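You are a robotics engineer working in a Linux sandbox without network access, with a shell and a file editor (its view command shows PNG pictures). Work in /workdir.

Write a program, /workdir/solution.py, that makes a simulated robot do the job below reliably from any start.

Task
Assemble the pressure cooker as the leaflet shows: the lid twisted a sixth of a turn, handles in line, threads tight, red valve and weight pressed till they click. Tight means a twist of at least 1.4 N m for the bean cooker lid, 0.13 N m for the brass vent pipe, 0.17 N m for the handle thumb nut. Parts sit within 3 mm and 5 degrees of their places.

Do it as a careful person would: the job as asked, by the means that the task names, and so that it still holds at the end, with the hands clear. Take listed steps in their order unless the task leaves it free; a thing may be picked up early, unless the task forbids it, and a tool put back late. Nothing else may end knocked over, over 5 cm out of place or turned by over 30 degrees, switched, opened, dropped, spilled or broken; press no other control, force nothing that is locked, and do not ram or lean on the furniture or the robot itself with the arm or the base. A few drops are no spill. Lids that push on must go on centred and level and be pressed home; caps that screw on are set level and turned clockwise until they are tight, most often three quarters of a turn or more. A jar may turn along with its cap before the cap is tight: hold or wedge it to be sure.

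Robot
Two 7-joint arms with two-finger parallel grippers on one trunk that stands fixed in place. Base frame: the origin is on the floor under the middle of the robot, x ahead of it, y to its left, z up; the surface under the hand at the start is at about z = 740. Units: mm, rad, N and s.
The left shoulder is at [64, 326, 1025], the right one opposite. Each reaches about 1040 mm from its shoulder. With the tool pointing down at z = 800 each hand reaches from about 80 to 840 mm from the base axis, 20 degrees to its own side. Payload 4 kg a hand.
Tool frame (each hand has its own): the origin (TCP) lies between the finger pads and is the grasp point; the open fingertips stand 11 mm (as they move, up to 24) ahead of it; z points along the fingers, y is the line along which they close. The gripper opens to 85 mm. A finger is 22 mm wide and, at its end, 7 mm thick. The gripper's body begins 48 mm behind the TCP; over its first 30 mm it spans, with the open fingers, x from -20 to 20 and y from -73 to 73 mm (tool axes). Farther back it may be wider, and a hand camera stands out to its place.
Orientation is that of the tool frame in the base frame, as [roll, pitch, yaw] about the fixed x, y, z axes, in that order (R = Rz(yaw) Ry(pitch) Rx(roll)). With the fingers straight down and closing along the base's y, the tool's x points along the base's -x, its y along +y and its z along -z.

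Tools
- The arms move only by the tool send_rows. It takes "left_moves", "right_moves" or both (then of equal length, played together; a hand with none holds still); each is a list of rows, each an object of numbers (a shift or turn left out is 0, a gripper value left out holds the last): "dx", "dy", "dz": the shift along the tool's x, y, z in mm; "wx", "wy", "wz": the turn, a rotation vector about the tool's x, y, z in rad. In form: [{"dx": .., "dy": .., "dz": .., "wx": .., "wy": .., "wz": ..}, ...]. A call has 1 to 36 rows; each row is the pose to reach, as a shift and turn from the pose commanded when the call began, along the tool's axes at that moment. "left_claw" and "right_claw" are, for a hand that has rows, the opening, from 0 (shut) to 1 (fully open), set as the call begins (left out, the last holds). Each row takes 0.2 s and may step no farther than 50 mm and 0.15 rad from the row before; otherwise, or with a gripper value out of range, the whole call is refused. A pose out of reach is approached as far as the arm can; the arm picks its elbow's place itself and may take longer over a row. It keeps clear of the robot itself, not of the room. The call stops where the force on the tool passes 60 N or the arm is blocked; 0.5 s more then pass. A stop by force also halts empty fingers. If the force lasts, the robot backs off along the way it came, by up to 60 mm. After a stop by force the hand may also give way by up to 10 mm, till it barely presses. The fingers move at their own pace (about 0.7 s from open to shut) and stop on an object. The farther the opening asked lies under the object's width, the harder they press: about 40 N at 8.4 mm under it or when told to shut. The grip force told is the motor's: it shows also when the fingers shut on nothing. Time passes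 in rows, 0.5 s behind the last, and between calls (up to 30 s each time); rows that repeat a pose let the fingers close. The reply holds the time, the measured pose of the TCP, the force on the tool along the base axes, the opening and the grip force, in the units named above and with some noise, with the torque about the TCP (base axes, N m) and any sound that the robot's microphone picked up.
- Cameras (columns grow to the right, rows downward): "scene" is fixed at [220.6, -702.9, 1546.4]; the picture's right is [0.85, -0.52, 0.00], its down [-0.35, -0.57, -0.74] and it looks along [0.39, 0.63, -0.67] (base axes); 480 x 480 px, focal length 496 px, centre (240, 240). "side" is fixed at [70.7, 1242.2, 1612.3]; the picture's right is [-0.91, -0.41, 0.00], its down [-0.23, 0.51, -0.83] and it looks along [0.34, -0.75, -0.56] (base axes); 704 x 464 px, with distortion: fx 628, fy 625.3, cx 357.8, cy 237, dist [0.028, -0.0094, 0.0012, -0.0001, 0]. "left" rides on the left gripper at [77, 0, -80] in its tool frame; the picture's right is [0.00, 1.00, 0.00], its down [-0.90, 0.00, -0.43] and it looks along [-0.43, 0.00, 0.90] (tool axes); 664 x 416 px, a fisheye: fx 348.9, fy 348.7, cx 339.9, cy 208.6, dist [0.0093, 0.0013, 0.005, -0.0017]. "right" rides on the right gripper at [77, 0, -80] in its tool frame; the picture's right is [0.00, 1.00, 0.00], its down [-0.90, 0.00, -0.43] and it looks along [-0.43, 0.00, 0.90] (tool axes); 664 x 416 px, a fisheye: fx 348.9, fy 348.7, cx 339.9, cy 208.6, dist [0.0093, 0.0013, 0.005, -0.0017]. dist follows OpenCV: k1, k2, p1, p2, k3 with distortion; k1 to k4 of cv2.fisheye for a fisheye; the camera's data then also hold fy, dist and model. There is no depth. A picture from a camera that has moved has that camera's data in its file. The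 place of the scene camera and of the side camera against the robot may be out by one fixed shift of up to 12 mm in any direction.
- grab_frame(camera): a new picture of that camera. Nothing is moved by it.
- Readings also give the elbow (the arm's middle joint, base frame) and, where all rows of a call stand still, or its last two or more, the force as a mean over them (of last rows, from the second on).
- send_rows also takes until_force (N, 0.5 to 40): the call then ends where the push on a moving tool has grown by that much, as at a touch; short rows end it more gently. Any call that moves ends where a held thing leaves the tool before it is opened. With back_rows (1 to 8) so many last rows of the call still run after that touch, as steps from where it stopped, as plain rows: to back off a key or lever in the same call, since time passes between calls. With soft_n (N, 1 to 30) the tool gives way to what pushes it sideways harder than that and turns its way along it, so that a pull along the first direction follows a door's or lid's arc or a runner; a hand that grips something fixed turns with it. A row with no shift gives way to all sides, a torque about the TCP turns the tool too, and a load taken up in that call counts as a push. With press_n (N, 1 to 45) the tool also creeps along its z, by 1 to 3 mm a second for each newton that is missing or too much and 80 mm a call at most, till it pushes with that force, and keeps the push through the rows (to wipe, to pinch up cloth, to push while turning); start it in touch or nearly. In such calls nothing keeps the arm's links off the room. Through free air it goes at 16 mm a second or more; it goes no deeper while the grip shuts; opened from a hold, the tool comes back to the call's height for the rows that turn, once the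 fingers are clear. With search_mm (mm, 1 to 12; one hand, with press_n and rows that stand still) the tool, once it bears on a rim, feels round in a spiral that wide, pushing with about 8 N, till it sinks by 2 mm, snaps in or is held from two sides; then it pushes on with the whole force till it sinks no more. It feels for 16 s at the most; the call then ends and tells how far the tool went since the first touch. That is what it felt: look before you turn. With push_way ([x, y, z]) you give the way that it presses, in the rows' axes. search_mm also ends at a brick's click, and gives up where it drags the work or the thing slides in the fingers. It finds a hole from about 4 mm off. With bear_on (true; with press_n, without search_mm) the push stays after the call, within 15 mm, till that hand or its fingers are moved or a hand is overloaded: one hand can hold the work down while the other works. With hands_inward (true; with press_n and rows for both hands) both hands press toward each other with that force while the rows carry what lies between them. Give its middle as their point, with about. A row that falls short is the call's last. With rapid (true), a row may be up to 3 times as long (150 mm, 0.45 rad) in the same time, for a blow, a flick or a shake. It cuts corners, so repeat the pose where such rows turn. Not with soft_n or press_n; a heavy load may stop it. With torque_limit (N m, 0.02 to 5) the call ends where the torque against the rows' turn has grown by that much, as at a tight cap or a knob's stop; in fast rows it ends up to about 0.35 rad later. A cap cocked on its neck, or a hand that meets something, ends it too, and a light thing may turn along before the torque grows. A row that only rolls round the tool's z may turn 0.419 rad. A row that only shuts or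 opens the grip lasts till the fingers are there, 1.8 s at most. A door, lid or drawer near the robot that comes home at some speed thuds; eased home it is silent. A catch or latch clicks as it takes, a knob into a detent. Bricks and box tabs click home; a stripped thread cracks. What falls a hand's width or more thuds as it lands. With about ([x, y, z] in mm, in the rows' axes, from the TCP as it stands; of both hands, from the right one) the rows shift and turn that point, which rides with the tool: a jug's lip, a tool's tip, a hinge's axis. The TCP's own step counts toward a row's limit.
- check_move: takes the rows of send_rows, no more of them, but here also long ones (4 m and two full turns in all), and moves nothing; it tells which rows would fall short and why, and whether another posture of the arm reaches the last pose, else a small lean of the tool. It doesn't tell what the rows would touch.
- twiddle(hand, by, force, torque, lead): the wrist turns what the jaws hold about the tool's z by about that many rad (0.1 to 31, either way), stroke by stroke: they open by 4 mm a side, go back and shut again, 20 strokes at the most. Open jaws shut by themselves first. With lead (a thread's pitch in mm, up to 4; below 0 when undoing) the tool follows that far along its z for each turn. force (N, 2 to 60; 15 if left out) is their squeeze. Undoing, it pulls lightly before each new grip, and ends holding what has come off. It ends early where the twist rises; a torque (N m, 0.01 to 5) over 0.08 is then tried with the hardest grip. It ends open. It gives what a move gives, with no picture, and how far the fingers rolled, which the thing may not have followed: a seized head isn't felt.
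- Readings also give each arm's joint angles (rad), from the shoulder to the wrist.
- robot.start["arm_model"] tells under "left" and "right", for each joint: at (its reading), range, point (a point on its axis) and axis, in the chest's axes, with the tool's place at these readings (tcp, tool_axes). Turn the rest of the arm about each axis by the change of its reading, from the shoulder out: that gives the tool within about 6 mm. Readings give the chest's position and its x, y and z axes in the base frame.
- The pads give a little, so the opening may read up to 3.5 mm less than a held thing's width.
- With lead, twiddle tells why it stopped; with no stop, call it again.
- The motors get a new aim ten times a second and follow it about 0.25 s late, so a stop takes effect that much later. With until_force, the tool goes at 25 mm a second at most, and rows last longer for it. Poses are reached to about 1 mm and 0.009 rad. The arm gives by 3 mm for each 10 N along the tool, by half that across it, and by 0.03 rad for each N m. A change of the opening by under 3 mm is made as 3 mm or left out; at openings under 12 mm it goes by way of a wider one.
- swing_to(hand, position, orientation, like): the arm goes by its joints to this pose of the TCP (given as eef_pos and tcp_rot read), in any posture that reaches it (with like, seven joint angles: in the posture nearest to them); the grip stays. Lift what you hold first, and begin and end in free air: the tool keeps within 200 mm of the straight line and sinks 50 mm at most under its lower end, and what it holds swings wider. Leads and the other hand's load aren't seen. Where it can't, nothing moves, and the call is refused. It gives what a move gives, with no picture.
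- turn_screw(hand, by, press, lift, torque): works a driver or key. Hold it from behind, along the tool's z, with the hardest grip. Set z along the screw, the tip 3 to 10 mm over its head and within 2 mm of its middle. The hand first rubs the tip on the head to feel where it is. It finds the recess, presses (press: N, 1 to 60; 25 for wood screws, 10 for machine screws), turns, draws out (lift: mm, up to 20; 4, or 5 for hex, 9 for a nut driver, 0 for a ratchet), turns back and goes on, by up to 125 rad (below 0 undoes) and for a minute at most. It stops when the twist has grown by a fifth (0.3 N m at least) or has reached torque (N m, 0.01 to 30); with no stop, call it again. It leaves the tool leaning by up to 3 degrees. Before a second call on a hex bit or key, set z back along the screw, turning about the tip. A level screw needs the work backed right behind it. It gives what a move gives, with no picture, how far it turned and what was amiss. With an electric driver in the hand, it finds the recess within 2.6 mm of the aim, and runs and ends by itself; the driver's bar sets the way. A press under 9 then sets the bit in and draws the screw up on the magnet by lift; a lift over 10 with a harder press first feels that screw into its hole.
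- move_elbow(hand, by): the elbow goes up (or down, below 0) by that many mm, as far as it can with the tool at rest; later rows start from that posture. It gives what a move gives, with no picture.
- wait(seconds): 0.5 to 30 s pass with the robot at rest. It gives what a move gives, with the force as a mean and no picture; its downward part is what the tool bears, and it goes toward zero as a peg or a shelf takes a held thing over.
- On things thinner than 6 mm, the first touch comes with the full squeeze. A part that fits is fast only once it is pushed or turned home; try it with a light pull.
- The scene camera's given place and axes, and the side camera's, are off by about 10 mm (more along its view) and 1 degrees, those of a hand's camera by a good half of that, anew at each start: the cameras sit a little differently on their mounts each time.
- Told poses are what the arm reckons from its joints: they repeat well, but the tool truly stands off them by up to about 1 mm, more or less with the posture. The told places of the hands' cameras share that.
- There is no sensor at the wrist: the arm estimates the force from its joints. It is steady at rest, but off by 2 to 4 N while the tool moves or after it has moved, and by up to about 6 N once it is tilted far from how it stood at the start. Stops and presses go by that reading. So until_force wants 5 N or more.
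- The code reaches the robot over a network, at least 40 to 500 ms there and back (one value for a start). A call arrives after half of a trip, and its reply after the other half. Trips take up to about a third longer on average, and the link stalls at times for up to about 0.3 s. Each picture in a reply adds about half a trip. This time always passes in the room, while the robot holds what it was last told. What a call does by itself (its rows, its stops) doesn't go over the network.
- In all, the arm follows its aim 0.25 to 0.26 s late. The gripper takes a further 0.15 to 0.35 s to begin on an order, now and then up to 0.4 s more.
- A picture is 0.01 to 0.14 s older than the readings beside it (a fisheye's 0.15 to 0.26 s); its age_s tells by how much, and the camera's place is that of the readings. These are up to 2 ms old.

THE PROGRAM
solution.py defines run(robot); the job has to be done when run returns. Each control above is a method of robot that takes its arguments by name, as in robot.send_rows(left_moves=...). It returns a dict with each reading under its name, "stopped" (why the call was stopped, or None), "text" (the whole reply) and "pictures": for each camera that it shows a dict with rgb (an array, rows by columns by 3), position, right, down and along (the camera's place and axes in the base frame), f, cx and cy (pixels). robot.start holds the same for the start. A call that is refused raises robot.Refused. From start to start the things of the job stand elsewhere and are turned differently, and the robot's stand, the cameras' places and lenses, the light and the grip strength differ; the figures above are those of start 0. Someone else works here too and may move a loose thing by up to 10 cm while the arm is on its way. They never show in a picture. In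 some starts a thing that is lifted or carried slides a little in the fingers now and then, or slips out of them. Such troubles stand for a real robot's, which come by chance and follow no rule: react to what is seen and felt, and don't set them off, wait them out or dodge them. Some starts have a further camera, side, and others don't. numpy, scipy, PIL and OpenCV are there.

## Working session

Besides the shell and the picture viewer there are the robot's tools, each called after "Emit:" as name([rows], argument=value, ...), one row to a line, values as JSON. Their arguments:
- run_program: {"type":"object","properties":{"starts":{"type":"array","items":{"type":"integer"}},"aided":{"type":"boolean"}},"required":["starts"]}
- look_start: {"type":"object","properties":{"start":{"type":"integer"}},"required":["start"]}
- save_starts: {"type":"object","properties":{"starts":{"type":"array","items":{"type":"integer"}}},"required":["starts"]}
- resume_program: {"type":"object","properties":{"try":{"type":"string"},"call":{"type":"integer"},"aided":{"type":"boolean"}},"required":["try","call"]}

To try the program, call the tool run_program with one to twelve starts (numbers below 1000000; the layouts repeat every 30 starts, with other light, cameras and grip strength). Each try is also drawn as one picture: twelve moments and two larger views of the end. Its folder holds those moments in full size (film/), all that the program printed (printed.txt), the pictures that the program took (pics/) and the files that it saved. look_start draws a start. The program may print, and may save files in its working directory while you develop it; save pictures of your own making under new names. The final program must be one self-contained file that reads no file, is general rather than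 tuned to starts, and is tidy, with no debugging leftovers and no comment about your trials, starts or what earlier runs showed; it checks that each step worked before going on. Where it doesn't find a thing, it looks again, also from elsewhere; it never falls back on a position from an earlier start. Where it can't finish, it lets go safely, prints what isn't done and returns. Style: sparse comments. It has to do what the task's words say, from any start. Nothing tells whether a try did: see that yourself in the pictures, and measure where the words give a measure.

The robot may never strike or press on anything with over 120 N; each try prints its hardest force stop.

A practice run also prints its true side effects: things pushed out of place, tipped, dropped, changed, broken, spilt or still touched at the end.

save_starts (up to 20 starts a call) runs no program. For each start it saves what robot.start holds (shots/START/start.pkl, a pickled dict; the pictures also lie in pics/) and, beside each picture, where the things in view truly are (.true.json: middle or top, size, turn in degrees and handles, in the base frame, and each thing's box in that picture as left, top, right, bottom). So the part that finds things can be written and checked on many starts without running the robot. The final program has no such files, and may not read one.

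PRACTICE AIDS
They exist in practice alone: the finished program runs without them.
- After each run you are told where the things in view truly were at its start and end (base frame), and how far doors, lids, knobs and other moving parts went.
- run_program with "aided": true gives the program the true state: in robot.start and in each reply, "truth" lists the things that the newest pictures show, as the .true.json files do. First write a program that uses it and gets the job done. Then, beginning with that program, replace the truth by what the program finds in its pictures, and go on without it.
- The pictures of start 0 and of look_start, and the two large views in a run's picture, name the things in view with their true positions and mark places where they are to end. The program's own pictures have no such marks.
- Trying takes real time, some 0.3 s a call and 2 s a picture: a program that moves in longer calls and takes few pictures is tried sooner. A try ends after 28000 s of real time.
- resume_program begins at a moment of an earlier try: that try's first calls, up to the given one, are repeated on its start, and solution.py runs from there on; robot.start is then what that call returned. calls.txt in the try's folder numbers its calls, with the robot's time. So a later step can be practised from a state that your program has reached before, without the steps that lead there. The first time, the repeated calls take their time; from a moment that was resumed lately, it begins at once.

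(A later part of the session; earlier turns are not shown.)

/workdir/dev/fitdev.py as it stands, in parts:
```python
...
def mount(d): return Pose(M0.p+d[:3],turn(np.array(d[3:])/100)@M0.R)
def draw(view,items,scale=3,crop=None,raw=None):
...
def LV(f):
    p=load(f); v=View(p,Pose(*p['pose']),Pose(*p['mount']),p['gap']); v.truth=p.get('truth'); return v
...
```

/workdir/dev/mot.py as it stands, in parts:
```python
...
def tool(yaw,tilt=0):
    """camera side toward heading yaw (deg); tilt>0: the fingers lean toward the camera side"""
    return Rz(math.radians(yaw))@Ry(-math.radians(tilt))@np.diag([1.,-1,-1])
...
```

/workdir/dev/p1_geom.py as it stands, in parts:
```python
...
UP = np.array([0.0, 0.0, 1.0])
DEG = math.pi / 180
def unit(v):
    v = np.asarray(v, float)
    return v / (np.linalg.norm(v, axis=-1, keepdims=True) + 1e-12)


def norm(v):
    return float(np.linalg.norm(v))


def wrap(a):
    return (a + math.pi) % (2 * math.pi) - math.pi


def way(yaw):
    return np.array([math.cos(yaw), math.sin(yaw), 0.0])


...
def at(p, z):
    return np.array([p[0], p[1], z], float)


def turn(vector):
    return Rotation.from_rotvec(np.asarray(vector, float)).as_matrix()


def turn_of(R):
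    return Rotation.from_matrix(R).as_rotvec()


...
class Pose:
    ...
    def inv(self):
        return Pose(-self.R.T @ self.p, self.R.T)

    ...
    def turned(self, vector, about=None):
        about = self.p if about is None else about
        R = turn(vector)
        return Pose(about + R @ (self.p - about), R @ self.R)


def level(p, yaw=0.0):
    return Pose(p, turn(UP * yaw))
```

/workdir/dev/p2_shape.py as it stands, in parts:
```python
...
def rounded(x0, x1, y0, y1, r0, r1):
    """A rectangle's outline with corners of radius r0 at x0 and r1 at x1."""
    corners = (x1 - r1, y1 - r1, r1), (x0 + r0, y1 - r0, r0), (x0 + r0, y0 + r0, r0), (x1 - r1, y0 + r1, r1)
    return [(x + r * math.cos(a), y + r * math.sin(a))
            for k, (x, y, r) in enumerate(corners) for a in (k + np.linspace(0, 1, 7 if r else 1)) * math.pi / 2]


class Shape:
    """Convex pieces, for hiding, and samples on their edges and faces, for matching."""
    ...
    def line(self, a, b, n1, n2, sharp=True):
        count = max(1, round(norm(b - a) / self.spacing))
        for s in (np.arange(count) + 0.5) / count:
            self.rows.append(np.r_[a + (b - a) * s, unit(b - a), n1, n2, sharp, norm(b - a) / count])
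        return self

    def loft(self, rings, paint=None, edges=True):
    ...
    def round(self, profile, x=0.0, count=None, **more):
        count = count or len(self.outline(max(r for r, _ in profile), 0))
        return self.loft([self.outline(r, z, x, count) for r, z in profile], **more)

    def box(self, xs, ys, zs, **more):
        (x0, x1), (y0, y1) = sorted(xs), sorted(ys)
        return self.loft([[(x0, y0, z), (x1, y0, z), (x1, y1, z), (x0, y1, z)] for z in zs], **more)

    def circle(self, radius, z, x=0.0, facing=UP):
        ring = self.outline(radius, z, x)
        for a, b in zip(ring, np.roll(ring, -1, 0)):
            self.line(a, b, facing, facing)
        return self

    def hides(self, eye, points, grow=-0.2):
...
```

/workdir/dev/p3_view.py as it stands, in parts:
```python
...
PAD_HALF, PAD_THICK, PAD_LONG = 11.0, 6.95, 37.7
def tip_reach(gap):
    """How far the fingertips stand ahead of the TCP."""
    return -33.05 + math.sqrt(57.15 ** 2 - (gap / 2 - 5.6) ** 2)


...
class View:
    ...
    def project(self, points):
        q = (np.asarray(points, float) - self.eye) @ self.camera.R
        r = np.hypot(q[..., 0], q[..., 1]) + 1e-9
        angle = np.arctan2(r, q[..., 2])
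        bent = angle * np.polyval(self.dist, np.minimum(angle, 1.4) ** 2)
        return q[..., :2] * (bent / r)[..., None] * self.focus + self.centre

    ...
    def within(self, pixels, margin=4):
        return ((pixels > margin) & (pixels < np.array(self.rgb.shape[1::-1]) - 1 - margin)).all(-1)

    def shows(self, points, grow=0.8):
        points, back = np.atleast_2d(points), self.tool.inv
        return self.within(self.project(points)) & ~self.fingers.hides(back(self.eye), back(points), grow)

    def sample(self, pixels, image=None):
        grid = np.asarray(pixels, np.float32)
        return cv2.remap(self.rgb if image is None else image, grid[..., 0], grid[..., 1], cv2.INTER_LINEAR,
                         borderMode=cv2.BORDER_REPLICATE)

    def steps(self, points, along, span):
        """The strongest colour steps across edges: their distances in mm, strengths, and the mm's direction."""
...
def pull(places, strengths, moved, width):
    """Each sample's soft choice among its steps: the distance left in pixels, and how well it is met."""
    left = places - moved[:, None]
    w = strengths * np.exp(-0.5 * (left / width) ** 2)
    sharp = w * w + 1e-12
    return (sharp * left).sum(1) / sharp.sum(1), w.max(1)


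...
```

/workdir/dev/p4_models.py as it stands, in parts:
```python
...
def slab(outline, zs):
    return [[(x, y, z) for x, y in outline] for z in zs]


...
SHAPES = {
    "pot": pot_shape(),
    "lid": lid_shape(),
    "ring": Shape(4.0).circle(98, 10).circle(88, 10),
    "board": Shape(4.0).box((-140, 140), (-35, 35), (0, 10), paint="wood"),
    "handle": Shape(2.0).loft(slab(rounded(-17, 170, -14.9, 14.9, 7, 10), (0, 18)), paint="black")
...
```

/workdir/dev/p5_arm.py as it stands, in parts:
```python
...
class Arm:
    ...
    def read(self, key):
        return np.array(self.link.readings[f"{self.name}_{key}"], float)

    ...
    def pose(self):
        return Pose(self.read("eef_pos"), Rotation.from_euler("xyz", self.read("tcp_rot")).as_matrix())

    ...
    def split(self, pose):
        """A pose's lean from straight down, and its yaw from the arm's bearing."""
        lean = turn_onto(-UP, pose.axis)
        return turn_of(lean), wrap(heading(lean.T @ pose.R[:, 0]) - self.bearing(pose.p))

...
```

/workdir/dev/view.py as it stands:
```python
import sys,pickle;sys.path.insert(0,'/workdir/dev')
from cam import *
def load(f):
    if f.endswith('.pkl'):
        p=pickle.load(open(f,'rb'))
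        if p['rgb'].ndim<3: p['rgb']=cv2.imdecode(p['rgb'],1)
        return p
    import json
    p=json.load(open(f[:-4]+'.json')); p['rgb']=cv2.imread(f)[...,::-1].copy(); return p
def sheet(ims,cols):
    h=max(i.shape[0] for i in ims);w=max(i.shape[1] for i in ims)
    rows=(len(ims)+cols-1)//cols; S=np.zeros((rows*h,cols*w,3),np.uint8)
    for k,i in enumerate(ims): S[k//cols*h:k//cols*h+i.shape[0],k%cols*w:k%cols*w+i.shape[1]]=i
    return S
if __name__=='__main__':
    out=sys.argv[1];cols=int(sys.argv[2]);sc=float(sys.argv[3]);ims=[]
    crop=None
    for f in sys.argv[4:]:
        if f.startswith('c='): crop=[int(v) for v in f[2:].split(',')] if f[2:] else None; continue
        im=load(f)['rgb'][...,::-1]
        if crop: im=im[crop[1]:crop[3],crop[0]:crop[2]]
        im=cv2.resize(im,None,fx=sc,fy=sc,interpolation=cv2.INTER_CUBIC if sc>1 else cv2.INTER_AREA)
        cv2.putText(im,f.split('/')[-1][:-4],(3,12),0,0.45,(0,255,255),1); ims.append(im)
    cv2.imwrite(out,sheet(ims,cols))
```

```bash
cd /workdir; cat > dev/data.py <<'EOF'
exec(open('/workdir/dev/fitdev.py').read())
import time, os
np.set_printoptions(precision=2,suppress=True,linewidth=170)
RUNS = {int(d.split('start')[1]): d for d in sorted(glob.glob('/workdir/runs/03[789]_start*'))}
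SMALL = ('nut','valve','washer','pipe','weight')
def tagged(s, what):
    out = []
    for l in open(RUNS[s]+'/tags.txt'):
        w = l.split()
        if w[1] == what:
            f = f'{RUNS[s]}/v{int(w[0]):04d}.pkl'; v = LV(f); v.file = f; v.hand = load(f)['hand']; out.append(v)
    return out
def true_pose(n, T):
    t = T[n]; c = np.array(t['centre'], float); y = t['yaw']*DEG
    off = {'pot':71.5,'lid':29,'handle':76.5}.get(n,0)
    return level(at(c-off*way(y), c[2]-t['size'][2]/2), y)
def crop(v, p, half, size):
    u = v.project(p); m = size/(2*half)
    return cv2.warpAffine(np.clip(v.raw if hasattr(v,'raw') else v.rgb,0,255).astype(np.uint8)[...,::-1], np.array([[m,0,size/2-m*u[0]],[0,m,size/2-m*u[1]]]), (size,size), flags=cv2.INTER_CUBIC)
EOF
cat > /tmp/s.py <<'EOF'
exec(open('/workdir/dev/data.py').read())
ims=[]
for n in ('nut','valve','pipe','weight'):
    for s in RUNS:
        v=tagged(s,n)[1]; im=crop(v,np.array(v.truth[n]['centre'],float),55,104); cv2.putText(im,f"{s} {v.truth[n]['tilt']}",(2,10),0,.35,(0,0,255),1); ims.append(im)
cv2.imwrite('/tmp/a.png',sheet(ims,15))
EOF
python3 /tmp/s.py
```

```text
(no output)
```

View /tmp/a.png

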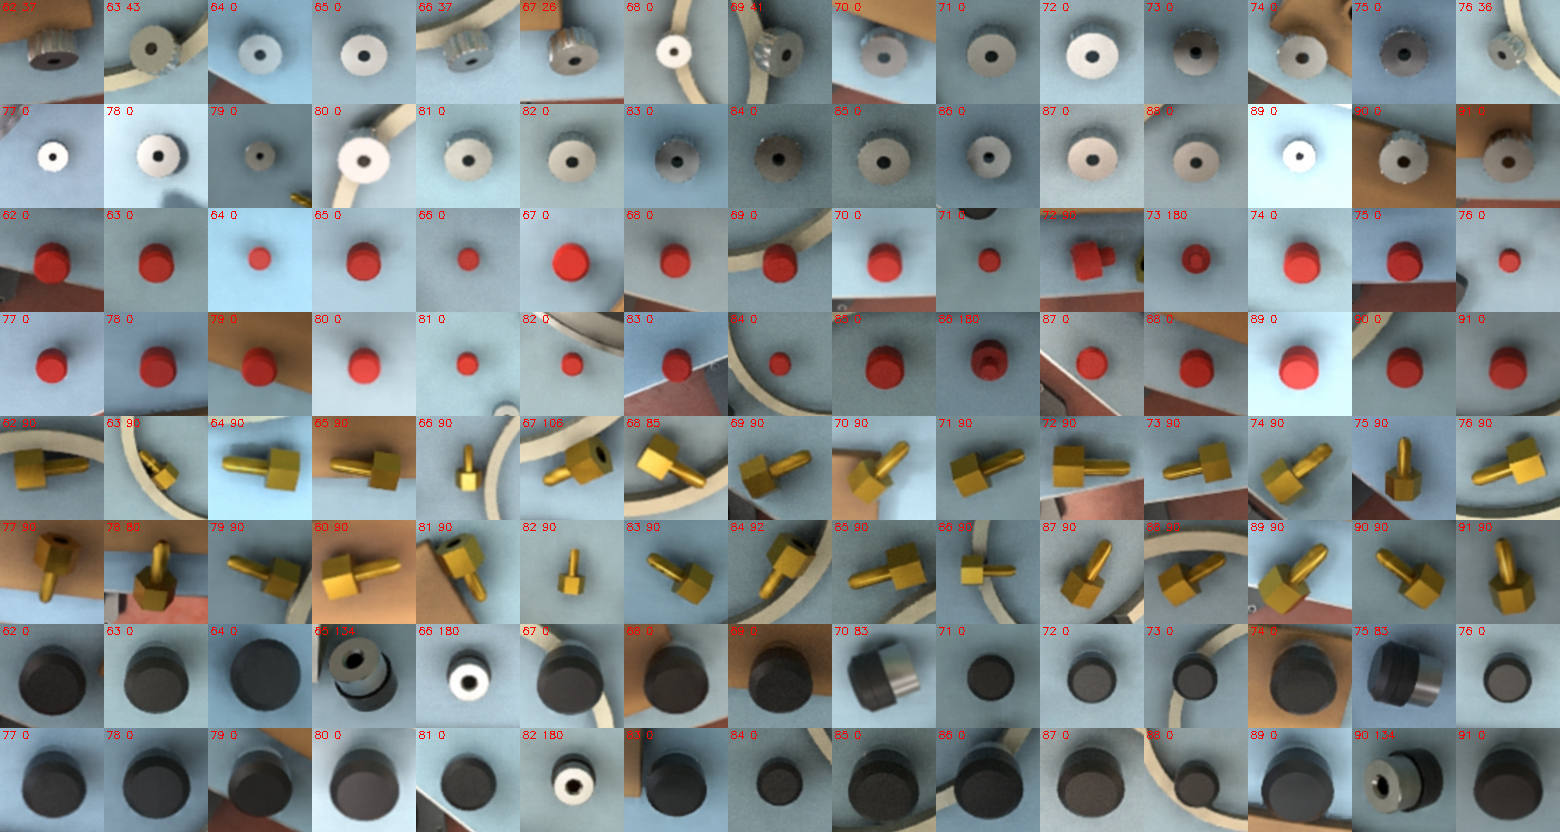

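```bash
cd /workdir; cat > /tmp/s.py <<'EOF'
exec(open('/workdir/dev/data.py').read())
ims=[]
for s,k in ((62,0),(67,2),(75,1),(80,0),(84,2),(88,1)):
    v=tagged(s,'lid')[k]; P=true_pose('lid',v.truth); v.raw=load(v.file)['rgb']; ims.append(crop(v,P([45,0,37]),190,500))
cv2.imwrite('/tmp/a.png',sheet(ims,3))
EOF
python3 /tmp/s.py; python3 dev/view.py /tmp/b.png 2 1.0 runs/023_start4/v0055.pkl runs/023_start4/v0057.pkl runs/037_start67/v00{35,37}.pkl 2>&1 | tail -1; cat runs/037_start67/tags.txt | tr '\n' ';'
```

```text
FileNotFoundError: [Errno 2] No such file or directory: 'runs/037_start67/v0035.pkl'
17 survey;19 survey;21 survey;24 survey;26 survey;28 survey;30 survey;34 pot -90;36 pot 0;38 pot 90;41 lid -90;43 lid 0;45 lid 90;48 handle -90;50 handle 0;52 handle 90;55 ring -90;57 ring 0;59 ring 90;62 nut -90;64 nut 0;66 nut 90;69 valve -90;71 valve 0;73 valve 90;76 washer -90;78 washer 0;80 washer 90;83 pipe -90;85 pipe 0;87 pipe 90;90 weight -90;92 weight 0;94 weight 90;
```

View /tmp/a.png

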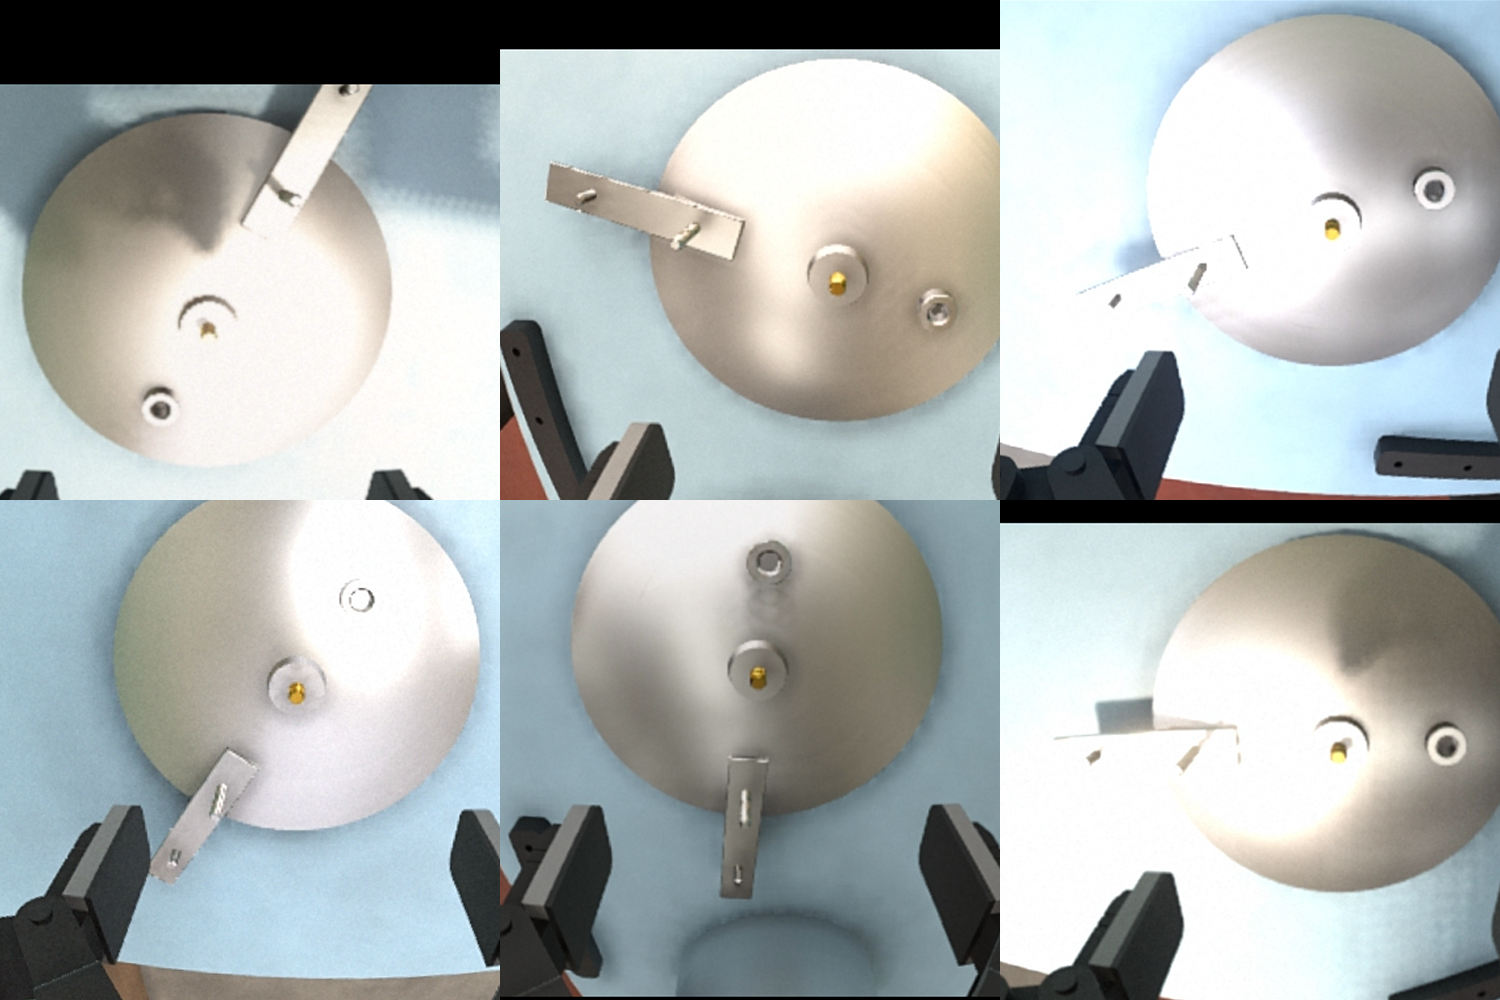

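```bash
cd /workdir; cat > dev/bun.py <<'EOF'
exec(open('/workdir/dev/data.py').read())
def seen_idx(shape,pose,view,own=False):
    rows=shape.rows=np.asarray(shape.rows); eye=pose.inv(view.eye)
    sight=unit(eye-rows[:,:3]); a,b=(sight*rows[:,6:9]).sum(1),(sight*rows[:,9:12]).sum(1)
    rim=a*b<0; keep=rim|((rows[:,12]>0)&(np.minimum(a,b)>0.12)&(not own))
    keep[keep]=~shape.hides(eye,rows[keep,:3]); i=np.flatnonzero(keep)
    P,t=pose(rows[i,:3]),rows[i,3:6]@pose.R.T; s=P-view.eye
    w=np.minimum(rows[i,13]*np.linalg.norm(np.cross(t,s),axis=1)/(s**2).sum(1)*view.focus[0]/3,2)*np.where(rim[i],1,.7)
    ok=view.within(view.project(P)) if own else view.shows(P)
    return i[ok],P[ok],t[ok],w[ok]
def remount(v,m): v.camera=v.tool@m; v.eye=v.camera.p
class Group:
    def __init__(s,start,hand): s.start,s.hand,s.items,s.fviews=start,hand,[],[]
def groups(starts,names):
    out=[]
    for s in starts:
        for h in ('left','right'):
            g=Group(s,h)
            for n in names:
                vs=[v for v in tagged(s,n) if v.hand==h]
                if len(vs)<3 or any(v.truth[n]['centre']!=vs[0].truth[n]['centre'] for v in vs): continue
                t=vs[0].truth[n]
                if t['tilt']>1: continue
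                P=true_pose(n,vs[0].truth); P.p[2]=758 if n=='washer' else 740 if P.p[2]<745 else 750
                for v in vs: v.rgb=v.rgb.astype(np.float32)
                g.items.append([n,P,Pose(P.p,P.R),vs]); g.mount=g.mount0=vs[0].tool.inv@vs[0].camera
            fs=sorted(glob.glob(RUNS[s]+'/v*.pkl'))[:4]
            g.fviews=[LV(f) for f in fs if load(f)['hand']==h]; g.given=g.fviews[0].tool.inv@g.fviews[0].camera
            if g.items: out.append(g)
    return out
def solve(G,build,par,free,spans,fingers=0.0,zsig=0.7,verbose=True):
    for span in spans:
        S=build(par); D={}
        for k in free:
            p2=dict(par); p2[k]+=1e-4; S2=build(p2,k)
            for n in S2:
                d=(np.asarray(S2[n].rows)[:,:3]-np.asarray(S[n].rows)[:,:3])*1e4
                if np.abs(d).max()>1e-3: D[n,k]=d
        data=[]
        for g in G:
            N=6+6*len(g.items); L=[]
            todo=[(j,n,S[n],P,v) for j,(n,P,_,vs) in enumerate(g.items) for v in vs]
            if fingers: todo+=[(-1,'f%d'%round(v.gap/42),S['f%d'%round(v.gap/42)],v.tool,v) for v in g.fviews]
            for j,n,sh,P,v in todo:
                remount(v,g.mount); i,X,t,w=seen_idx(sh,P,v,j<0)
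                if len(i)<4: continue
                pl,st,A=v.steps(X,t,span); J=np.zeros((len(i),N+len(free)))
                J[:,:3]=-A@v.tool.R; J[:,3:6]=-np.cross(X-v.eye,A)@v.tool.R
                if j>=0: J[:,6+6*j:12+6*j]=np.c_[A,np.cross(X-P.p,A)]
                for q,k in enumerate(free):
                    if (n,k) in D: J[:,N+q]=((D[n,k][i]@P.R.T)*A).sum(1)
                L.append((pl,st,J,w*(fingers if j<0 else 1),np.full(len(i),j)))
            pri=np.r_[[5,5,5,.02,.02,.02],np.concatenate([[3,3,zsig,1e-4,1e-4,.05 if n in('lid','pot','handle') else 1e-4] for n,*_ in g.items])]**-2.
            gone=np.r_[g.mount.p-g.mount0.p,turn_of(g.mount.R@g.mount0.R.T),np.concatenate([np.r_[P.p-P0.p,turn_of(P.R@P0.R.T)] for _,P,P0,_ in g.items])]
            data.append([*map(np.concatenate,zip(*L)),pri*9,gone,np.zeros(N)])
        dx=np.zeros(len(free))
        for width in np.geomspace(span*.6,max(.6,span*.2),6):
            H=np.eye(len(free))*1.; b=-dx*1.; back=[]
            for pl,st,J,w,_,pri,gone,d in data:
                N=len(d); r,m=pull(pl,st,J@np.r_[d,dx],width); Jw=J.T*(m*w); A=Jw@J; c=Jw@r
                Ai=np.linalg.inv(A[:N,:N]+np.diag(pri)); c[:N]-=pri*(gone+d)
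                H+=A[N:,N:]-A[N:,:N]@Ai@A[:N,N:]; b+=c[N:]-A[N:,:N]@Ai@c[:N]; back.append((Ai@c[:N],Ai@A[:N,N:]))
            e=np.linalg.solve(H,b) if len(free) else dx; dx+=e
            for dd,(u,M) in zip(data,back): dd[-1]+=u-M@e
        for k,e in zip(free,dx): par[k]+=e
        sc={}
        for g,(pl,st,J,w,jj,pri,gone,d) in zip(G,data):
            g.mount=Pose(g.mount.p+d[:3],turn(d[3:6])@g.mount.R); r,m=pull(pl,st,J@np.r_[d,dx],.8)
            for j,it in enumerate(g.items):
                it[1]=(it[1]+d[6+6*j:9+6*j]).turned(d[9+6*j:12+6*j]); sc.setdefault(it[0],[]).append(np.average(m[jj==j],weights=w[jj==j]))
            if fingers: sc.setdefault('f',[]).append(np.average(m[jj<0],weights=w[jj<0]))
    if verbose:
        print({k:'%.2f/%.2f'%(np.mean(v),np.min(v)) for k,v in sc.items()})
        sd=np.sqrt(np.diag(np.linalg.inv(H))) if len(free) else []
        print(' '.join('%s=%.2f(%.2f)'%(k,par[k],s) for k,s in zip(free,sd)))
def report(G):
    for nm in ('mount0','given'):
        M=np.array([np.r_[g.mount.p-getattr(g,nm).p,turn_of(g.mount.R@getattr(g,nm).R.T)*1000] for g in G]); print('mount -',nm,'mean',M.mean(0),'sd',M.std(0))
    for n in SHAPES:
        E=np.array([np.r_[P.p-P0.p,wrap(P.yaw-P0.yaw)/DEG] for g in G for m,P,P0,_ in g.items if m==n])
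        if len(E): print(n,len(E),'mean',E.mean(0),'sd',E.std(0),'max',np.abs(E).max(0))
PAR=dict(lR=106.6,lz=17.3,br=14,bz=42,br0=15.5,bz0=33,sr=3.6,sz=55,kr=10.5,kz=40,kx=-55,kh=5,px0=52,px1=165,pw=10.8,pz=37,tx=75,tr=2.9,tz=66,nx=135,nr=2.9,nz=49,
 PR=102,Pz=123,Pi=86.8,Piz=117,Pl=99,Px0=113,Px1=245,Pw=14,Phz=102,Ro=98,Ri=88,Rz=10,hx0=-17,hx1=170,hw=14.9,hz=18,hr=3.5,hx=60,
 Nr=12.1,Nz=12,Nh=3,Vr=9,Vz=18,Vt=7.5,Vtz=20,Vb=8,Wr=11.4,Wh=4.5,Wz=3,Gr=15.8,Gz0=13.7,Gz1=27.7,Gt=10.5,Gz=32,Gs=13.5,fw=11,fi=.35,fo=6.95,ft=0,fr=5.35,fg=0)
def build(p,k=None):
    q=type('q',(),p); S={}; w=lambda c: k is None or k[0] in c
    if w('lbskptn'):
        s=Shape(2.0).circle(q.lR,q.lz)
        s.round([(105,0),(105,17),(80,24),(50,29.5),(10,32.5)],count=24,edges=False)
        s.round([(q.br0,q.bz0),(q.br,q.bz)],count=32).round([(q.sr,q.bz),(q.sr,q.sz)])
        s.round([(q.kr,26),(q.kr,q.kz)],q.kx,count=32).circle(q.kh,q.kz,q.kx).box((q.px0,q.px1),(-q.pw,q.pw),(q.pz-3,q.pz))
        S['lid']=s.round([(q.tr,q.pz),(q.tr,q.tz)],q.tx).round([(q.nr,q.pz),(q.nr,q.nz)],q.nx)
    if w('P'):
        s=Shape(4.0).circle(q.PR,q.Pz).circle(q.Pi,q.Piz); s.loft(slab(rounded(q.Px0,q.Px1,-q.Pw,q.Pw,4,9),(85,q.Phz)))
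        S['pot']=s.round([(86,0),(86,105)],count=20,edges=False)
    if w('R'): S['ring']=Shape(4.0).circle(q.Ro,q.Rz).circle(q.Ri,q.Rz)
    if w('h'): S['handle']=Shape(2.0).loft(slab(rounded(q.hx0,q.hx1,-q.hw,q.hw,7,10),(0,q.hz))).circle(q.hr,q.hz).circle(q.hr,q.hz,q.hx)
    if w('N'): S['nut']=Shape().round([(q.Nr,0),(q.Nr,q.Nz)],count=32).circle(q.Nh,q.Nz)
    if w('V'): S['valve']=Shape().round([(3,0),(4.5,2),(4.5,8)]).round([(q.Vr,q.Vb),(q.Vr,q.Vz),(q.Vt,q.Vtz)],count=28)
    if w('W'): S['washer']=Shape().round([(q.Wr,0),(q.Wr,q.Wz)],count=32).circle(q.Wh,q.Wz)
    if w('G'): S['weight']=Shape().round([(q.Gs,0),(q.Gs,q.Gz0)],count=36).round([(q.Gr,q.Gz0),(q.Gr,q.Gz1),(q.Gt,q.Gz)],count=36)
    if w('f'):
      for name,gap in (('f1',42.0),('f2',85.3)):
        s,tip=Shape(1.0),tip_reach(gap)+q.ft+q.fg*(name=='f1'); pad=rounded(tip-PAD_LONG,tip,-q.fw,q.fw,0,q.fr)
        for d in (-1,1):
            ys=lambda a,b: sorted([d*(gap/2+a),d*(gap/2+b)])
            s.loft([[(x,y,z) for z,x in pad] for y in ys(q.fi,q.fo)]); s.box((-8,8),ys(PAD_THICK,16),(tip-45,tip-7),edges=False); s.box((-20,20),ys(0,48),(tip-90,tip-PAD_LONG-3),edges=False)
        s.rows=[r for r in s.rows if r[2]>tip-PAD_LONG+4]; S[name]=s
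    return S
EOF
cat > /tmp/s.py <<'EOF'
exec(open('/workdir/dev/bun.py').read())
t=time.time()
G=groups(list(RUNS)[::2],[n for n in SHAPES if n not in('board','pipe')]); print(time.time()-t, [(v.gap) for g in G[:6] for v in g.fviews])
par=dict(PAR)
solve(G,build,par,[],(6,4,2.5,2)); report(G); print(time.time()-t)
free=[k for k in par if k[0]!='f' and k not in ('Pl','bz0')]
solve(G,build,par,free,(3,2.5,2,2)); report(G); print(time.time()-t)
pickle.dump(par,open('/tmp/par.pkl','wb'))
EOF
python3 /tmp/s.py
```

```text
4.840882062911987 [42.5, 85.3, 42.5, 85.3, 42.0, 85.2, 42.0, 85.2, 41.9, 85.2, 41.9, 85.2]
{'pot': '0.59/0.38', 'lid': '0.46/0.39', 'handle': '0.67/0.59', 'ring': '0.75/0.66', 'valve': '0.57/0.50', 'washer': '0.37/0.32', 'weight': '0.48/0.42', 'nut': '0.50/0.39'}

mount - mount0 mean [ 0.74  0.01  0.89  0.75 -8.45 -0.53] sd [0.52 0.48 0.61 2.57 3.67 2.48]
mount - given mean [-0.11 -0.77 -0.12 -1.04 -2.79  1.27] sd [4.84 3.72 6.45 8.48 5.06 7.22]
pot 15 mean [0.22 0.15 0.41 0.04] sd [0.77 0.4  0.44 0.32] max [2.19 0.99 1.21 0.86]
lid 15 mean [ 0.1   0.01 -0.51  0.21] sd [0.52 0.41 0.25 0.33] max [1.12 0.93 0.84 0.68]
ring 15 mean [ 0.04 -0.01 -0.01 -0.  ] sd [0.54 0.59 0.12 0.  ] max [1.03 1.37 0.31 0.  ]
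handle 15 mean [-0.15 -0.08  0.05  0.04] sd [0.59 0.38 0.29 0.34] max [1.36 0.63 0.85 0.72]
nut 12 mean [ 0.    0.03  0.05 -0.  ] sd [0.55 0.65 0.14 0.  ] max [0.89 1.34 0.36 0.  ]
valve 13 mean [-0.21 -0.2  -0.02  0.  ] sd [0.35 0.33 0.09 0.  ] max [0.92 0.78 0.21 0.  ]
washer 15 mean [-0.18 -0.16  0.   -0.  ] sd [0.41 0.47 0.06 0.  ] max [0.99 1.02 0.11 0.  ]
weight 10 mean [-0.07 -0.09  0.13  0.  ] sd [0.49 0.51 0.12 0.  ] max [1.37 1.19 0.35 0.  ]
8.387879371643066Traceback (most recent call last):
  File "/tmp/s.py", line 7, in <module>
    solve(G,build,par,free,(3,2.5,2,2)); report(G); print(time.time()-t)
    ~~~~~^^^^^^^^^^^^^^^^^^^^^^^^^^^^^^
  File "<string>", line 37, in solve
ValueError: operands could not be broadcast together with shapes (1788,3) (1768,3) 
```

```bash
cd /workdir; cat > /tmp/s.py <<'EOF'
exec(open('/workdir/dev/bun.py').read())
t=time.time()
G=groups(list(RUNS),[n for n in SHAPES if n not in('board','pipe')])
par={k:v+np.random.rand()*.02 for k,v in PAR.items()}
solve(G,build,par,[],(6,4,2.5,2),verbose=False)
free=[k for k in par if k[0]!='f' and k not in ('Pl','bz0')]
solve(G,build,par,free,(3,2.5,2,2,2)); report(G); print(time.time()-t)
solve(G,build,par,[k for k in par if k[0]=='f'],(4,3,2.5,2,2),fingers=1); report(G)
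solve(G,build,par,free+[k for k in par if k[0]=='f'],(2.5,2,2),fingers=1); report(G)
pickle.dump(par,open('/tmp/par.pkl','wb'))
S=build(par); ims=[]
for n,ks in (('lid',(2,8,14)),('pot',(2,8,14)),('handle',(2,8)),('ring',(3,))):
    for k in ks:
        g=G[k]; it=[i for i in g.items if i[0]==n][0]; ims.append(draw(it[3][1],[(S[n],it[1])],500)[:420])
cv2.imwrite('/tmp/a.png',sheet(ims,3))
ims=[]
for n in ('nut','valve','washer','weight'):
    for it in [i for g in G for i in g.items if i[0]==n][2:9]: ims.append(draw(it[3][0],[(S[n],it[1])],200))
cv2.imwrite('/tmp/b.png',sheet(ims,7))
EOF
python3 /tmp/s.py
```

```text
{'pot': '0.64/0.35', 'lid': '0.49/0.39', 'handle': '0.71/0.59', 'ring': '0.77/0.68', 'valve': '0.68/0.52', 'washer': '0.42/0.36', 'weight': '0.55/0.49', 'nut': '0.51/0.37'}
lR=106.71(0.08) lz=15.28(0.10) br=14.13(0.03) bz=41.42(0.12) br0=15.12(0.03) sr=3.60(0.02) sz=52.86(0.15) kr=10.28(0.02) kz=39.12(0.10) kx=-55.09(0.05) kh=5.67(0.03) px0=51.88(0.05) px1=164.54(0.14) pw=10.44(0.01) pz=35.72(0.09) tx=75.20(0.07) tr=2.54(0.02) tz=65.62(0.16) nx=134.93(0.14) nr=2.11(0.05) nz=45.20(0.23) PR=102.13(0.07) Pz=122.80(0.08) Pi=86.88(0.06) Piz=116.11(0.08) Px0=112.10(0.09) Px1=245.22(0.21) Pw=14.29(0.02) Phz=98.60(0.12) Ro=97.84(0.07) Ri=87.72(0.07) Rz=9.22(0.10) hx0=-16.68(0.06) hx1=169.82(0.12) hw=14.85(0.01) hz=17.63(0.07) hr=3.30(0.02) hx=60.13(0.08) Nr=12.17(0.02) Nz=11.40(0.08) Nh=2.96(0.02) Vr=8.72(0.02) Vz=17.52(0.11) Vt=7.27(0.03) Vtz=20.00(0.10) Vb=7.09(0.11) Wr=11.20(0.02) Wh=4.35(0.02) Wz=1.89(0.07) Gr=15.77(0.02) Gz0=13.61(0.10) Gz1=27.17(0.08) Gt=12.13(0.02) Gz=31.82(0.10) Gs=13.46(0.04)
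mount - mount0 mean [ 0.2   0.14  1.85  1.13 -6.87 -0.13] sd [0.44 0.42 0.68 2.8  3.66 2.08]
mount - given mean [-0.34 -0.16  0.16 -1.52 -1.64  0.05] sd [4.27 3.65 6.36 7.05 5.48 6.56]
pot 30 mean [ 0.16  0.04 -0.   -0.04] sd [0.68 0.53 0.34 0.33] max [2.41 1.16 1.73 1.04]
lid 30 mean [ 0.05 -0.02  0.06  0.09] sd [0.48 0.47 0.21 0.34] max [1.19 1.33 0.92 0.73]
ring 30 mean [-0.01 -0.   -0.    0.  ] sd [0.44 0.57 0.14 0.  ] max [0.85 1.52 0.37 0.  ]
handle 30 mean [-0.12  0.06 -0.14  0.03] sd [0.56 0.51 0.26 0.29] max [1.71 1.57 0.8  0.71]
nut 24 mean [-0.01 -0.04 -0.07 -0.  ] sd [0.44 0.57 0.12 0.  ] max [0.88 1.42 0.31 0.  ]
valve 27 mean [-0.15 -0.06 -0.   -0.  ] sd [0.37 0.42 0.11 0.  ] max [0.91 1.1  0.25 0.  ]
washer 30 mean [-0.04  0.07  0.22  0.  ] sd [0.41 0.5  0.07 0.  ] max [0.94 1.1  0.38 0.  ]
weight 23 mean [-0.01 -0.03 -0.02  0.  ] sd [0.39 0.57 0.11 0.  ] max [1.34 1.44 0.21 0.  ]
33.178272008895874
{'pot': '0.64/0.46', 'lid': '0.49/0.39', 'handle': '0.71/0.59', 'f': '0.62/0.54', 'ring': '0.77/0.68', 'valve': '0.68/0.52', 'washer': '0.42/0.36', 'weight': '0.55/0.50', 'nut': '0.51/0.37'}
fw=10.92(0.02) fi=0.16(0.01) fo=6.89(0.02) ft=0.96(0.04) fr=4.86(0.09) fg=-0.39(0.04)
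mount - mount0 mean [ 0.41  0.22  1.93  0.98 -7.76  1.38] sd [0.28 0.38 0.47 2.44 3.32 2.21]
mount - given mean [-0.13 -0.08  0.24 -1.66 -2.54  1.56] sd [4.16 3.65 6.32 6.95 5.37 6.3 ]
pot 30 mean [ 0.11  0.08  0.04 -0.17] sd [0.56 0.52 0.23 0.35] max [1.12 1.18 0.52 1.04]
lid 30 mean [ 0.06 -0.02 -0.03 -0.07] sd [0.47 0.47 0.2  0.38] max [1.17 1.29 0.56 0.82]
ring 30 mean [-0.01 -0.01  0.09  0.  ] sd [0.44 0.57 0.21 0.  ] max [0.92 1.52 0.43 0.  ]
handle 30 mean [ 0.01  0.08 -0.28 -0.12] sd [0.65 0.52 0.24 0.32] max [2.05 1.56 0.75 1.  ]
nut 24 mean [-0.01 -0.04 -0.06 -0.  ] sd [0.44 0.56 0.15 0.  ] max [0.9  1.41 0.39 0.  ]
valve 27 mean [-0.15 -0.06  0.02  0.  ] sd [0.36 0.42 0.1  0.  ] max [0.9  1.09 0.19 0.  ]
washer 30 mean [-0.05  0.06  0.26  0.  ] sd [0.4  0.5  0.08 0.  ] max [0.93 1.09 0.42 0.  ]
weight 23 mean [-0.01 -0.02  0.01  0.  ] sd [0.39 0.56 0.14 0.  ] max [1.35 1.43 0.38 0.  ]
{'pot': '0.64/0.46', 'lid': '0.49/0.39', 'handle': '0.71/0.59', 'f': '0.63/0.54', 'ring': '0.77/0.68', 'valve': '0.68/0.52', 'washer': '0.40/0.35', 'weight': '0.56/0.51', 'nut': '0.51/0.38'}
lR=106.96(0.05) lz=15.23(0.09) br=14.18(0.02) bz=41.19(0.11) br0=15.23(0.02) sr=3.64(0.02) sz=52.47(0.15) kr=10.32(0.02) kz=38.85(0.10) kx=-55.28(0.04) kh=5.68(0.03) px0=52.07(0.04) px1=165.07(0.10) pw=10.47(0.01) pz=35.49(0.08) tx=75.45(0.05) tr=2.55(0.02) tz=65.52(0.16) nx=135.40(0.12) nr=2.11(0.05) nz=43.67(0.22) PR=102.41(0.04) Pz=122.84(0.08) Pi=87.12(0.04) Piz=116.12(0.08) Px0=112.40(0.06) Px1=245.92(0.16) Pw=14.33(0.02) Phz=98.53(0.12) Ro=98.11(0.05) Ri=87.95(0.04) Rz=9.45(0.09) hx0=-16.75(0.06) hx1=170.34(0.08) hw=14.91(0.01) hz=17.45(0.06) hr=3.31(0.02) hx=60.30(0.07) Nr=12.20(0.01) Nz=11.76(0.07) Nh=2.97(0.02) Vr=8.74(0.02) Vz=17.89(0.10) Vt=7.31(0.02) Vtz=20.43(0.09) Vb=7.45(0.11)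 Wr=11.20(0.01) Wh=4.39(0.02) Wz=2.42(0.07) Gr=15.81(0.01) Gz0=14.04(0.09) Gz1=27.63(0.08) Gt=12.05(0.02) Gz=31.87(0.10) Gs=13.35(0.04) fw=10.96(0.02) fi=0.24(0.02) fo=6.96(0.02) ft=0.49(0.08) fr=4.94(0.09) fg=-0.29(0.04)
mount - mount0 mean [ 0.56  0.2   1.24  0.95 -7.51  1.16] sd [0.27 0.38 0.42 2.44 3.31 2.16]
mount - given mean [ 0.02 -0.11 -0.45 -1.69 -2.29  1.33] sd [4.17 3.66 6.32 6.93 5.36 6.33]
pot 30 mean [ 0.11  0.08 -0.   -0.16] sd [0.56 0.52 0.23 0.35] max [1.12 1.17 0.46 1.01]
lid 30 mean [ 0.06 -0.01  0.06 -0.06] sd [0.47 0.47 0.2  0.38] max [1.19 1.29 0.49 0.82]
ring 30 mean [-0.02 -0.    0.    0.  ] sd [0.45 0.57 0.22 0.  ] max [0.96 1.52 0.44 0.  ]
handle 30 mean [ 0.01  0.18 -0.18 -0.1 ] sd [0.65 0.59 0.22 0.32] max [2.07 1.78 0.63 0.97]
nut 24 mean [-0.03 -0.04 -0.04 -0.  ] sd [0.44 0.57 0.15 0.  ] max [0.9  1.42 0.36 0.  ]
valve 27 mean [-0.16 -0.07  0.    0.  ] sd [0.36 0.42 0.08 0.  ] max [0.9  1.1  0.18 0.  ]
washer 30 mean [-0.08  0.03  0.2   0.  ] sd [0.4  0.5  0.08 0.  ] max [0.96 1.13 0.38 0.  ]
weight 23 mean [-0.02 -0.02 -0.03  0.  ] sd [0.39 0.56 0.16 0.  ] max [1.35 1.44 0.36 0.  ]
```

View /tmp/b.png

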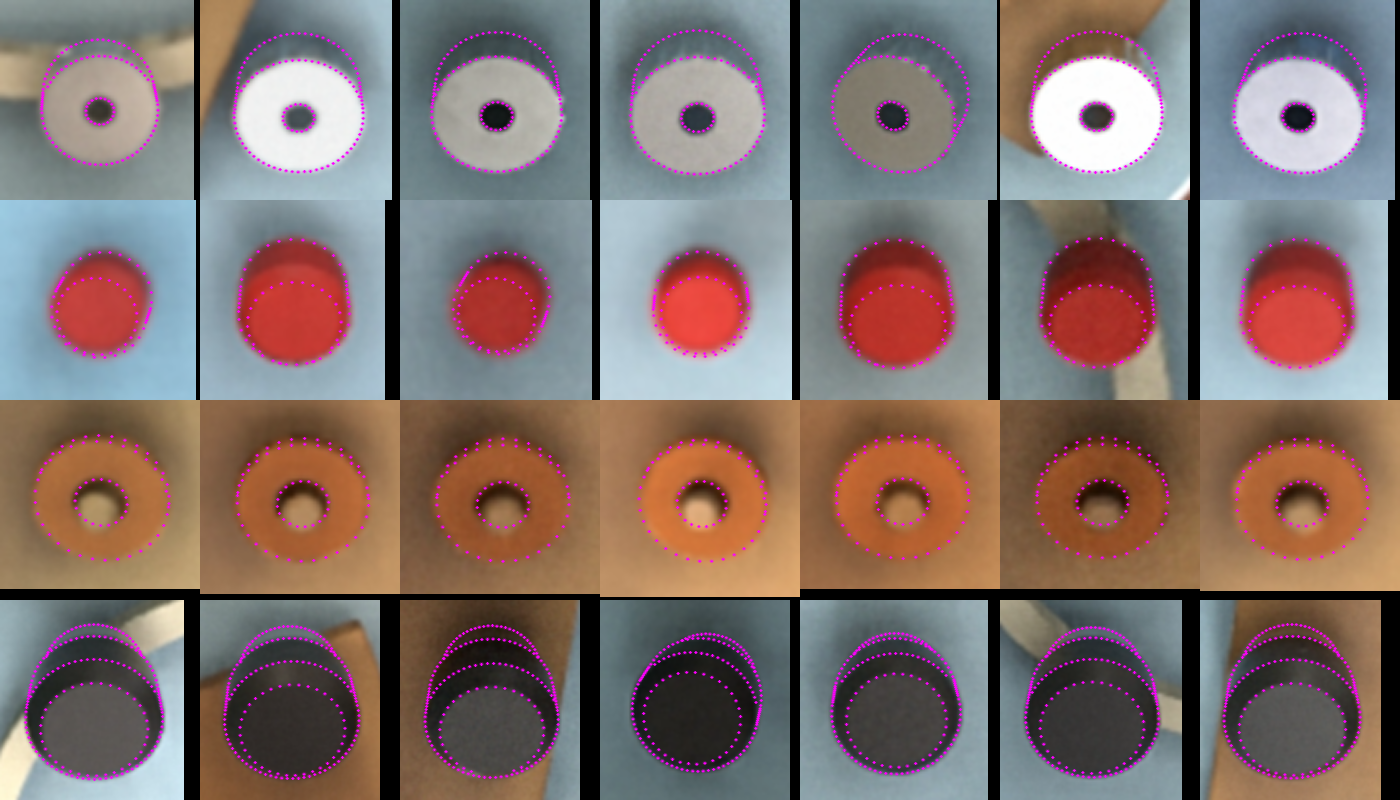

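```bash
cd /workdir; cat > /tmp/s.py <<'EOF'
exec(open('/workdir/dev/data.py').read())
def table_colour(v):
    px=v.rgb[::4,::4].reshape(-1,3); blue=(px[:,2]-px[:,0])/(px.sum(1)+30)
    ok=(px.max(1)<250)&(px.min(1)>45)
    b=np.quantile(blue[ok],.85); return np.median(px[ok&(np.abs(blue-b)<.02)],0)
F={}; TC=[]
for s in RUNS:
    for tag_ in ('survey',)+SMALL+('ring','handle'):
      for v in tagged(s,tag_):
        T=v.truth; tc=table_colour(v); TC.append(tc)
        if tag_!='survey' and tag_ not in ('washer',) and 0: continue
        C={n:np.array(T[n]['centre'],float) for n in T}
        pts={'valve':[C['valve']+UP*5],'pipe':[C['pipe']],'washer':C['washer']+np.array([[8,0,1],[-8,0,1],[0,8,1],[0,-8,1]]),'ring':C['ring']+[way(a)*93+UP*5 for a in range(6)],
             'handle':true_pose('handle',T)([[30,0,18],[100,0,18],[140,0,18]]),'wood':true_pose('board',T)([[x,y,10] for x in(-60,0,60) for y in(-20,20)]) if 'board' in T else []}
        if T['nut']['tilt']==0: pts['nut']=C['nut']+np.array([[8,0,6],[-8,0,6],[0,8,6],[0,-8,6]])
        if T['weight']['tilt']==0: pts['weight']=[C['weight']+UP*14]
        pts['table']=[[x,y,740] for x in (560,650,800) for y in(-560,-300,-200,200,560)]
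        for n,P in pts.items():
            P=np.array(P,float).reshape(-1,3)
            if not len(P) or (tag_!='survey' and n not in (tag_,'wood','table')): continue
            ok=v.shows(P,6)
            if ok.any():
                c=v.sample(v.project(P[ok])[None])[0]; F.setdefault(n,[]).append(np.log((c+8)/(tc+8)))
TC=np.array(TC); print('table',np.quantile(TC,[.02,.5,.98],axis=0)); l=np.log(TC+8); print(np.quantile(np.c_[l[:,0]-l[:,1],l[:,1]-l[:,2]],[.01,.1,.5,.9,.99],axis=0).T)
im=np.full((700,1400,3),255,np.uint8)
cols=dict(table=(255,200,150),wood=(60,120,160),ring=(0,200,0),handle=(0,0,0),weight=(90,0,90),nut=(255,0,255),valve=(0,0,255),pipe=(0,200,220),washer=(0,120,255))
for n in cols:
    f=np.concatenate(F[n]); q=np.c_[f[:,0]-f[:,1],f[:,1]-f[:,2],f.max(1)]; print(n,len(f),np.quantile(q,[.03,.5,.97],axis=0).T.ravel())
    for a,b,c in q[:2500]:
        cv2.circle(im,(int(120+a*350),int(600-b*350)),1,cols[n],-1); cv2.circle(im,(int(820+a*350),int(200-c*250)),1,cols[n],-1)
for k in np.arange(0,1.6,.5):
    cv2.putText(im,str(k),(int(120+k*350),690),0,.5,(0,0,0)); cv2.putText(im,str(k),(5,int(600-k*350)),0,.5,(0,0,0)); cv2.putText(im,str(k),(int(820+k*350),690),0,.5,(0,0,0)); cv2.putText(im,str(-k),(720,int(200+k*250)),0,.5,(0,0,0))
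cv2.imwrite('/tmp/a.png',im)
EOF
python3 /tmp/s.py
```

```text
table [[102.13 121.82 124.86]
 [146.36 169.77 177.79]
 [186.71 217.4  233.69]]
[[-0.25 -0.19 -0.15 -0.1  -0.08]
 [-0.12 -0.1  -0.04 -0.01  0.  ]]
table 4105 [-0.02  0.01  0.26 -0.01  0.    0.24 -0.68  0.02  0.44]
wood 2166 [ 0.37  0.43  0.5   0.3   0.41  0.51 -0.2   0.04  0.23]
ring 1296 [ 0.14  0.19  0.22  0.11  0.19  0.21 -0.07  0.32  0.41]
handle 565 [ 0.14  0.18  0.22  0.03  0.08  0.13 -1.08 -0.71 -0.24]
weight 159 [ 0.15  0.18  0.23  0.05  0.09  0.14 -1.15 -0.86 -0.46]
nut 639 [ 0.08  0.17  0.21  0.02  0.08  0.17 -0.37  0.2   0.64]
valve 205 [ 1.04  1.25  1.46  0.1   0.18  0.27 -0.2   0.22  0.33]
pipe 204 [ 0.17  0.37  0.46  0.33  0.95  1.43 -0.53 -0.07  0.46]
washer 761 [ 0.53  0.68  0.74  0.48  0.61  0.7  -0.2   0.08  0.2 ]
```

View /tmp/a.png

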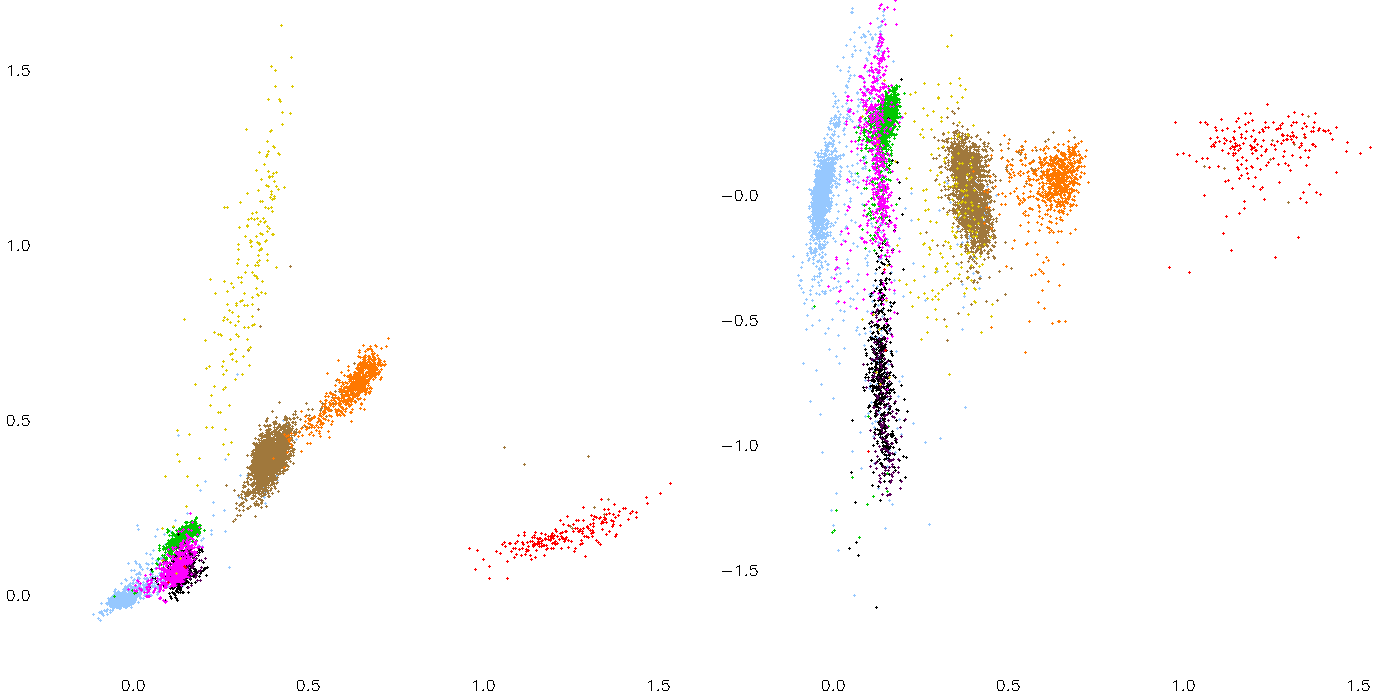

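```bash
cd /workdir; cat > /tmp/s.py <<'EOF'
exec(open('/workdir/dev/data.py').read())
ims=[]
for s,k in ((62,0),(67,2),(75,1)):
    v=tagged(s,'washer')[k]; P=true_pose('board',v.truth); v.raw=load(v.file)['rgb']; ims.append(crop(v,P([-80,0,15]),120,400))
    print(P.inv(np.array(v.truth['washer']['centre'])), v.truth['board']['size'])
# board ortho
for s in (62,67,75):
    v=tagged(s,'washer')[1]; P=true_pose('board',v.truth); P.p[2]=740
    u,w=np.meshgrid(np.arange(-150,-30,.3),np.arange(-40,40,.3)); im=np.clip(v.sample(v.project(P(np.dstack([u,w,0*u+19])))),0,255).astype(np.uint8)[...,::-1].copy()
    for a in range(-150,-30,10): cv2.line(im,(int((a+150)/.3),0),(int((a+150)/.3),12),(0,255,255),1); cv2.putText(im,str(-a),(int((a+150)/.3)-8,24),0,.33,(255,0,0),1)
    ims.append(im)
cv2.imwrite('/tmp/a.png',sheet(ims,3)[:670])
EOF
python3 /tmp/s.py
```

```text
[-55.   0.  19.] [280.0, 70.0, 26.0]
[-55.   0.  19.] [280.0, 70.0, 26.0]
[-55.   0.  19.] [280.0, 70.0, 26.0]
```

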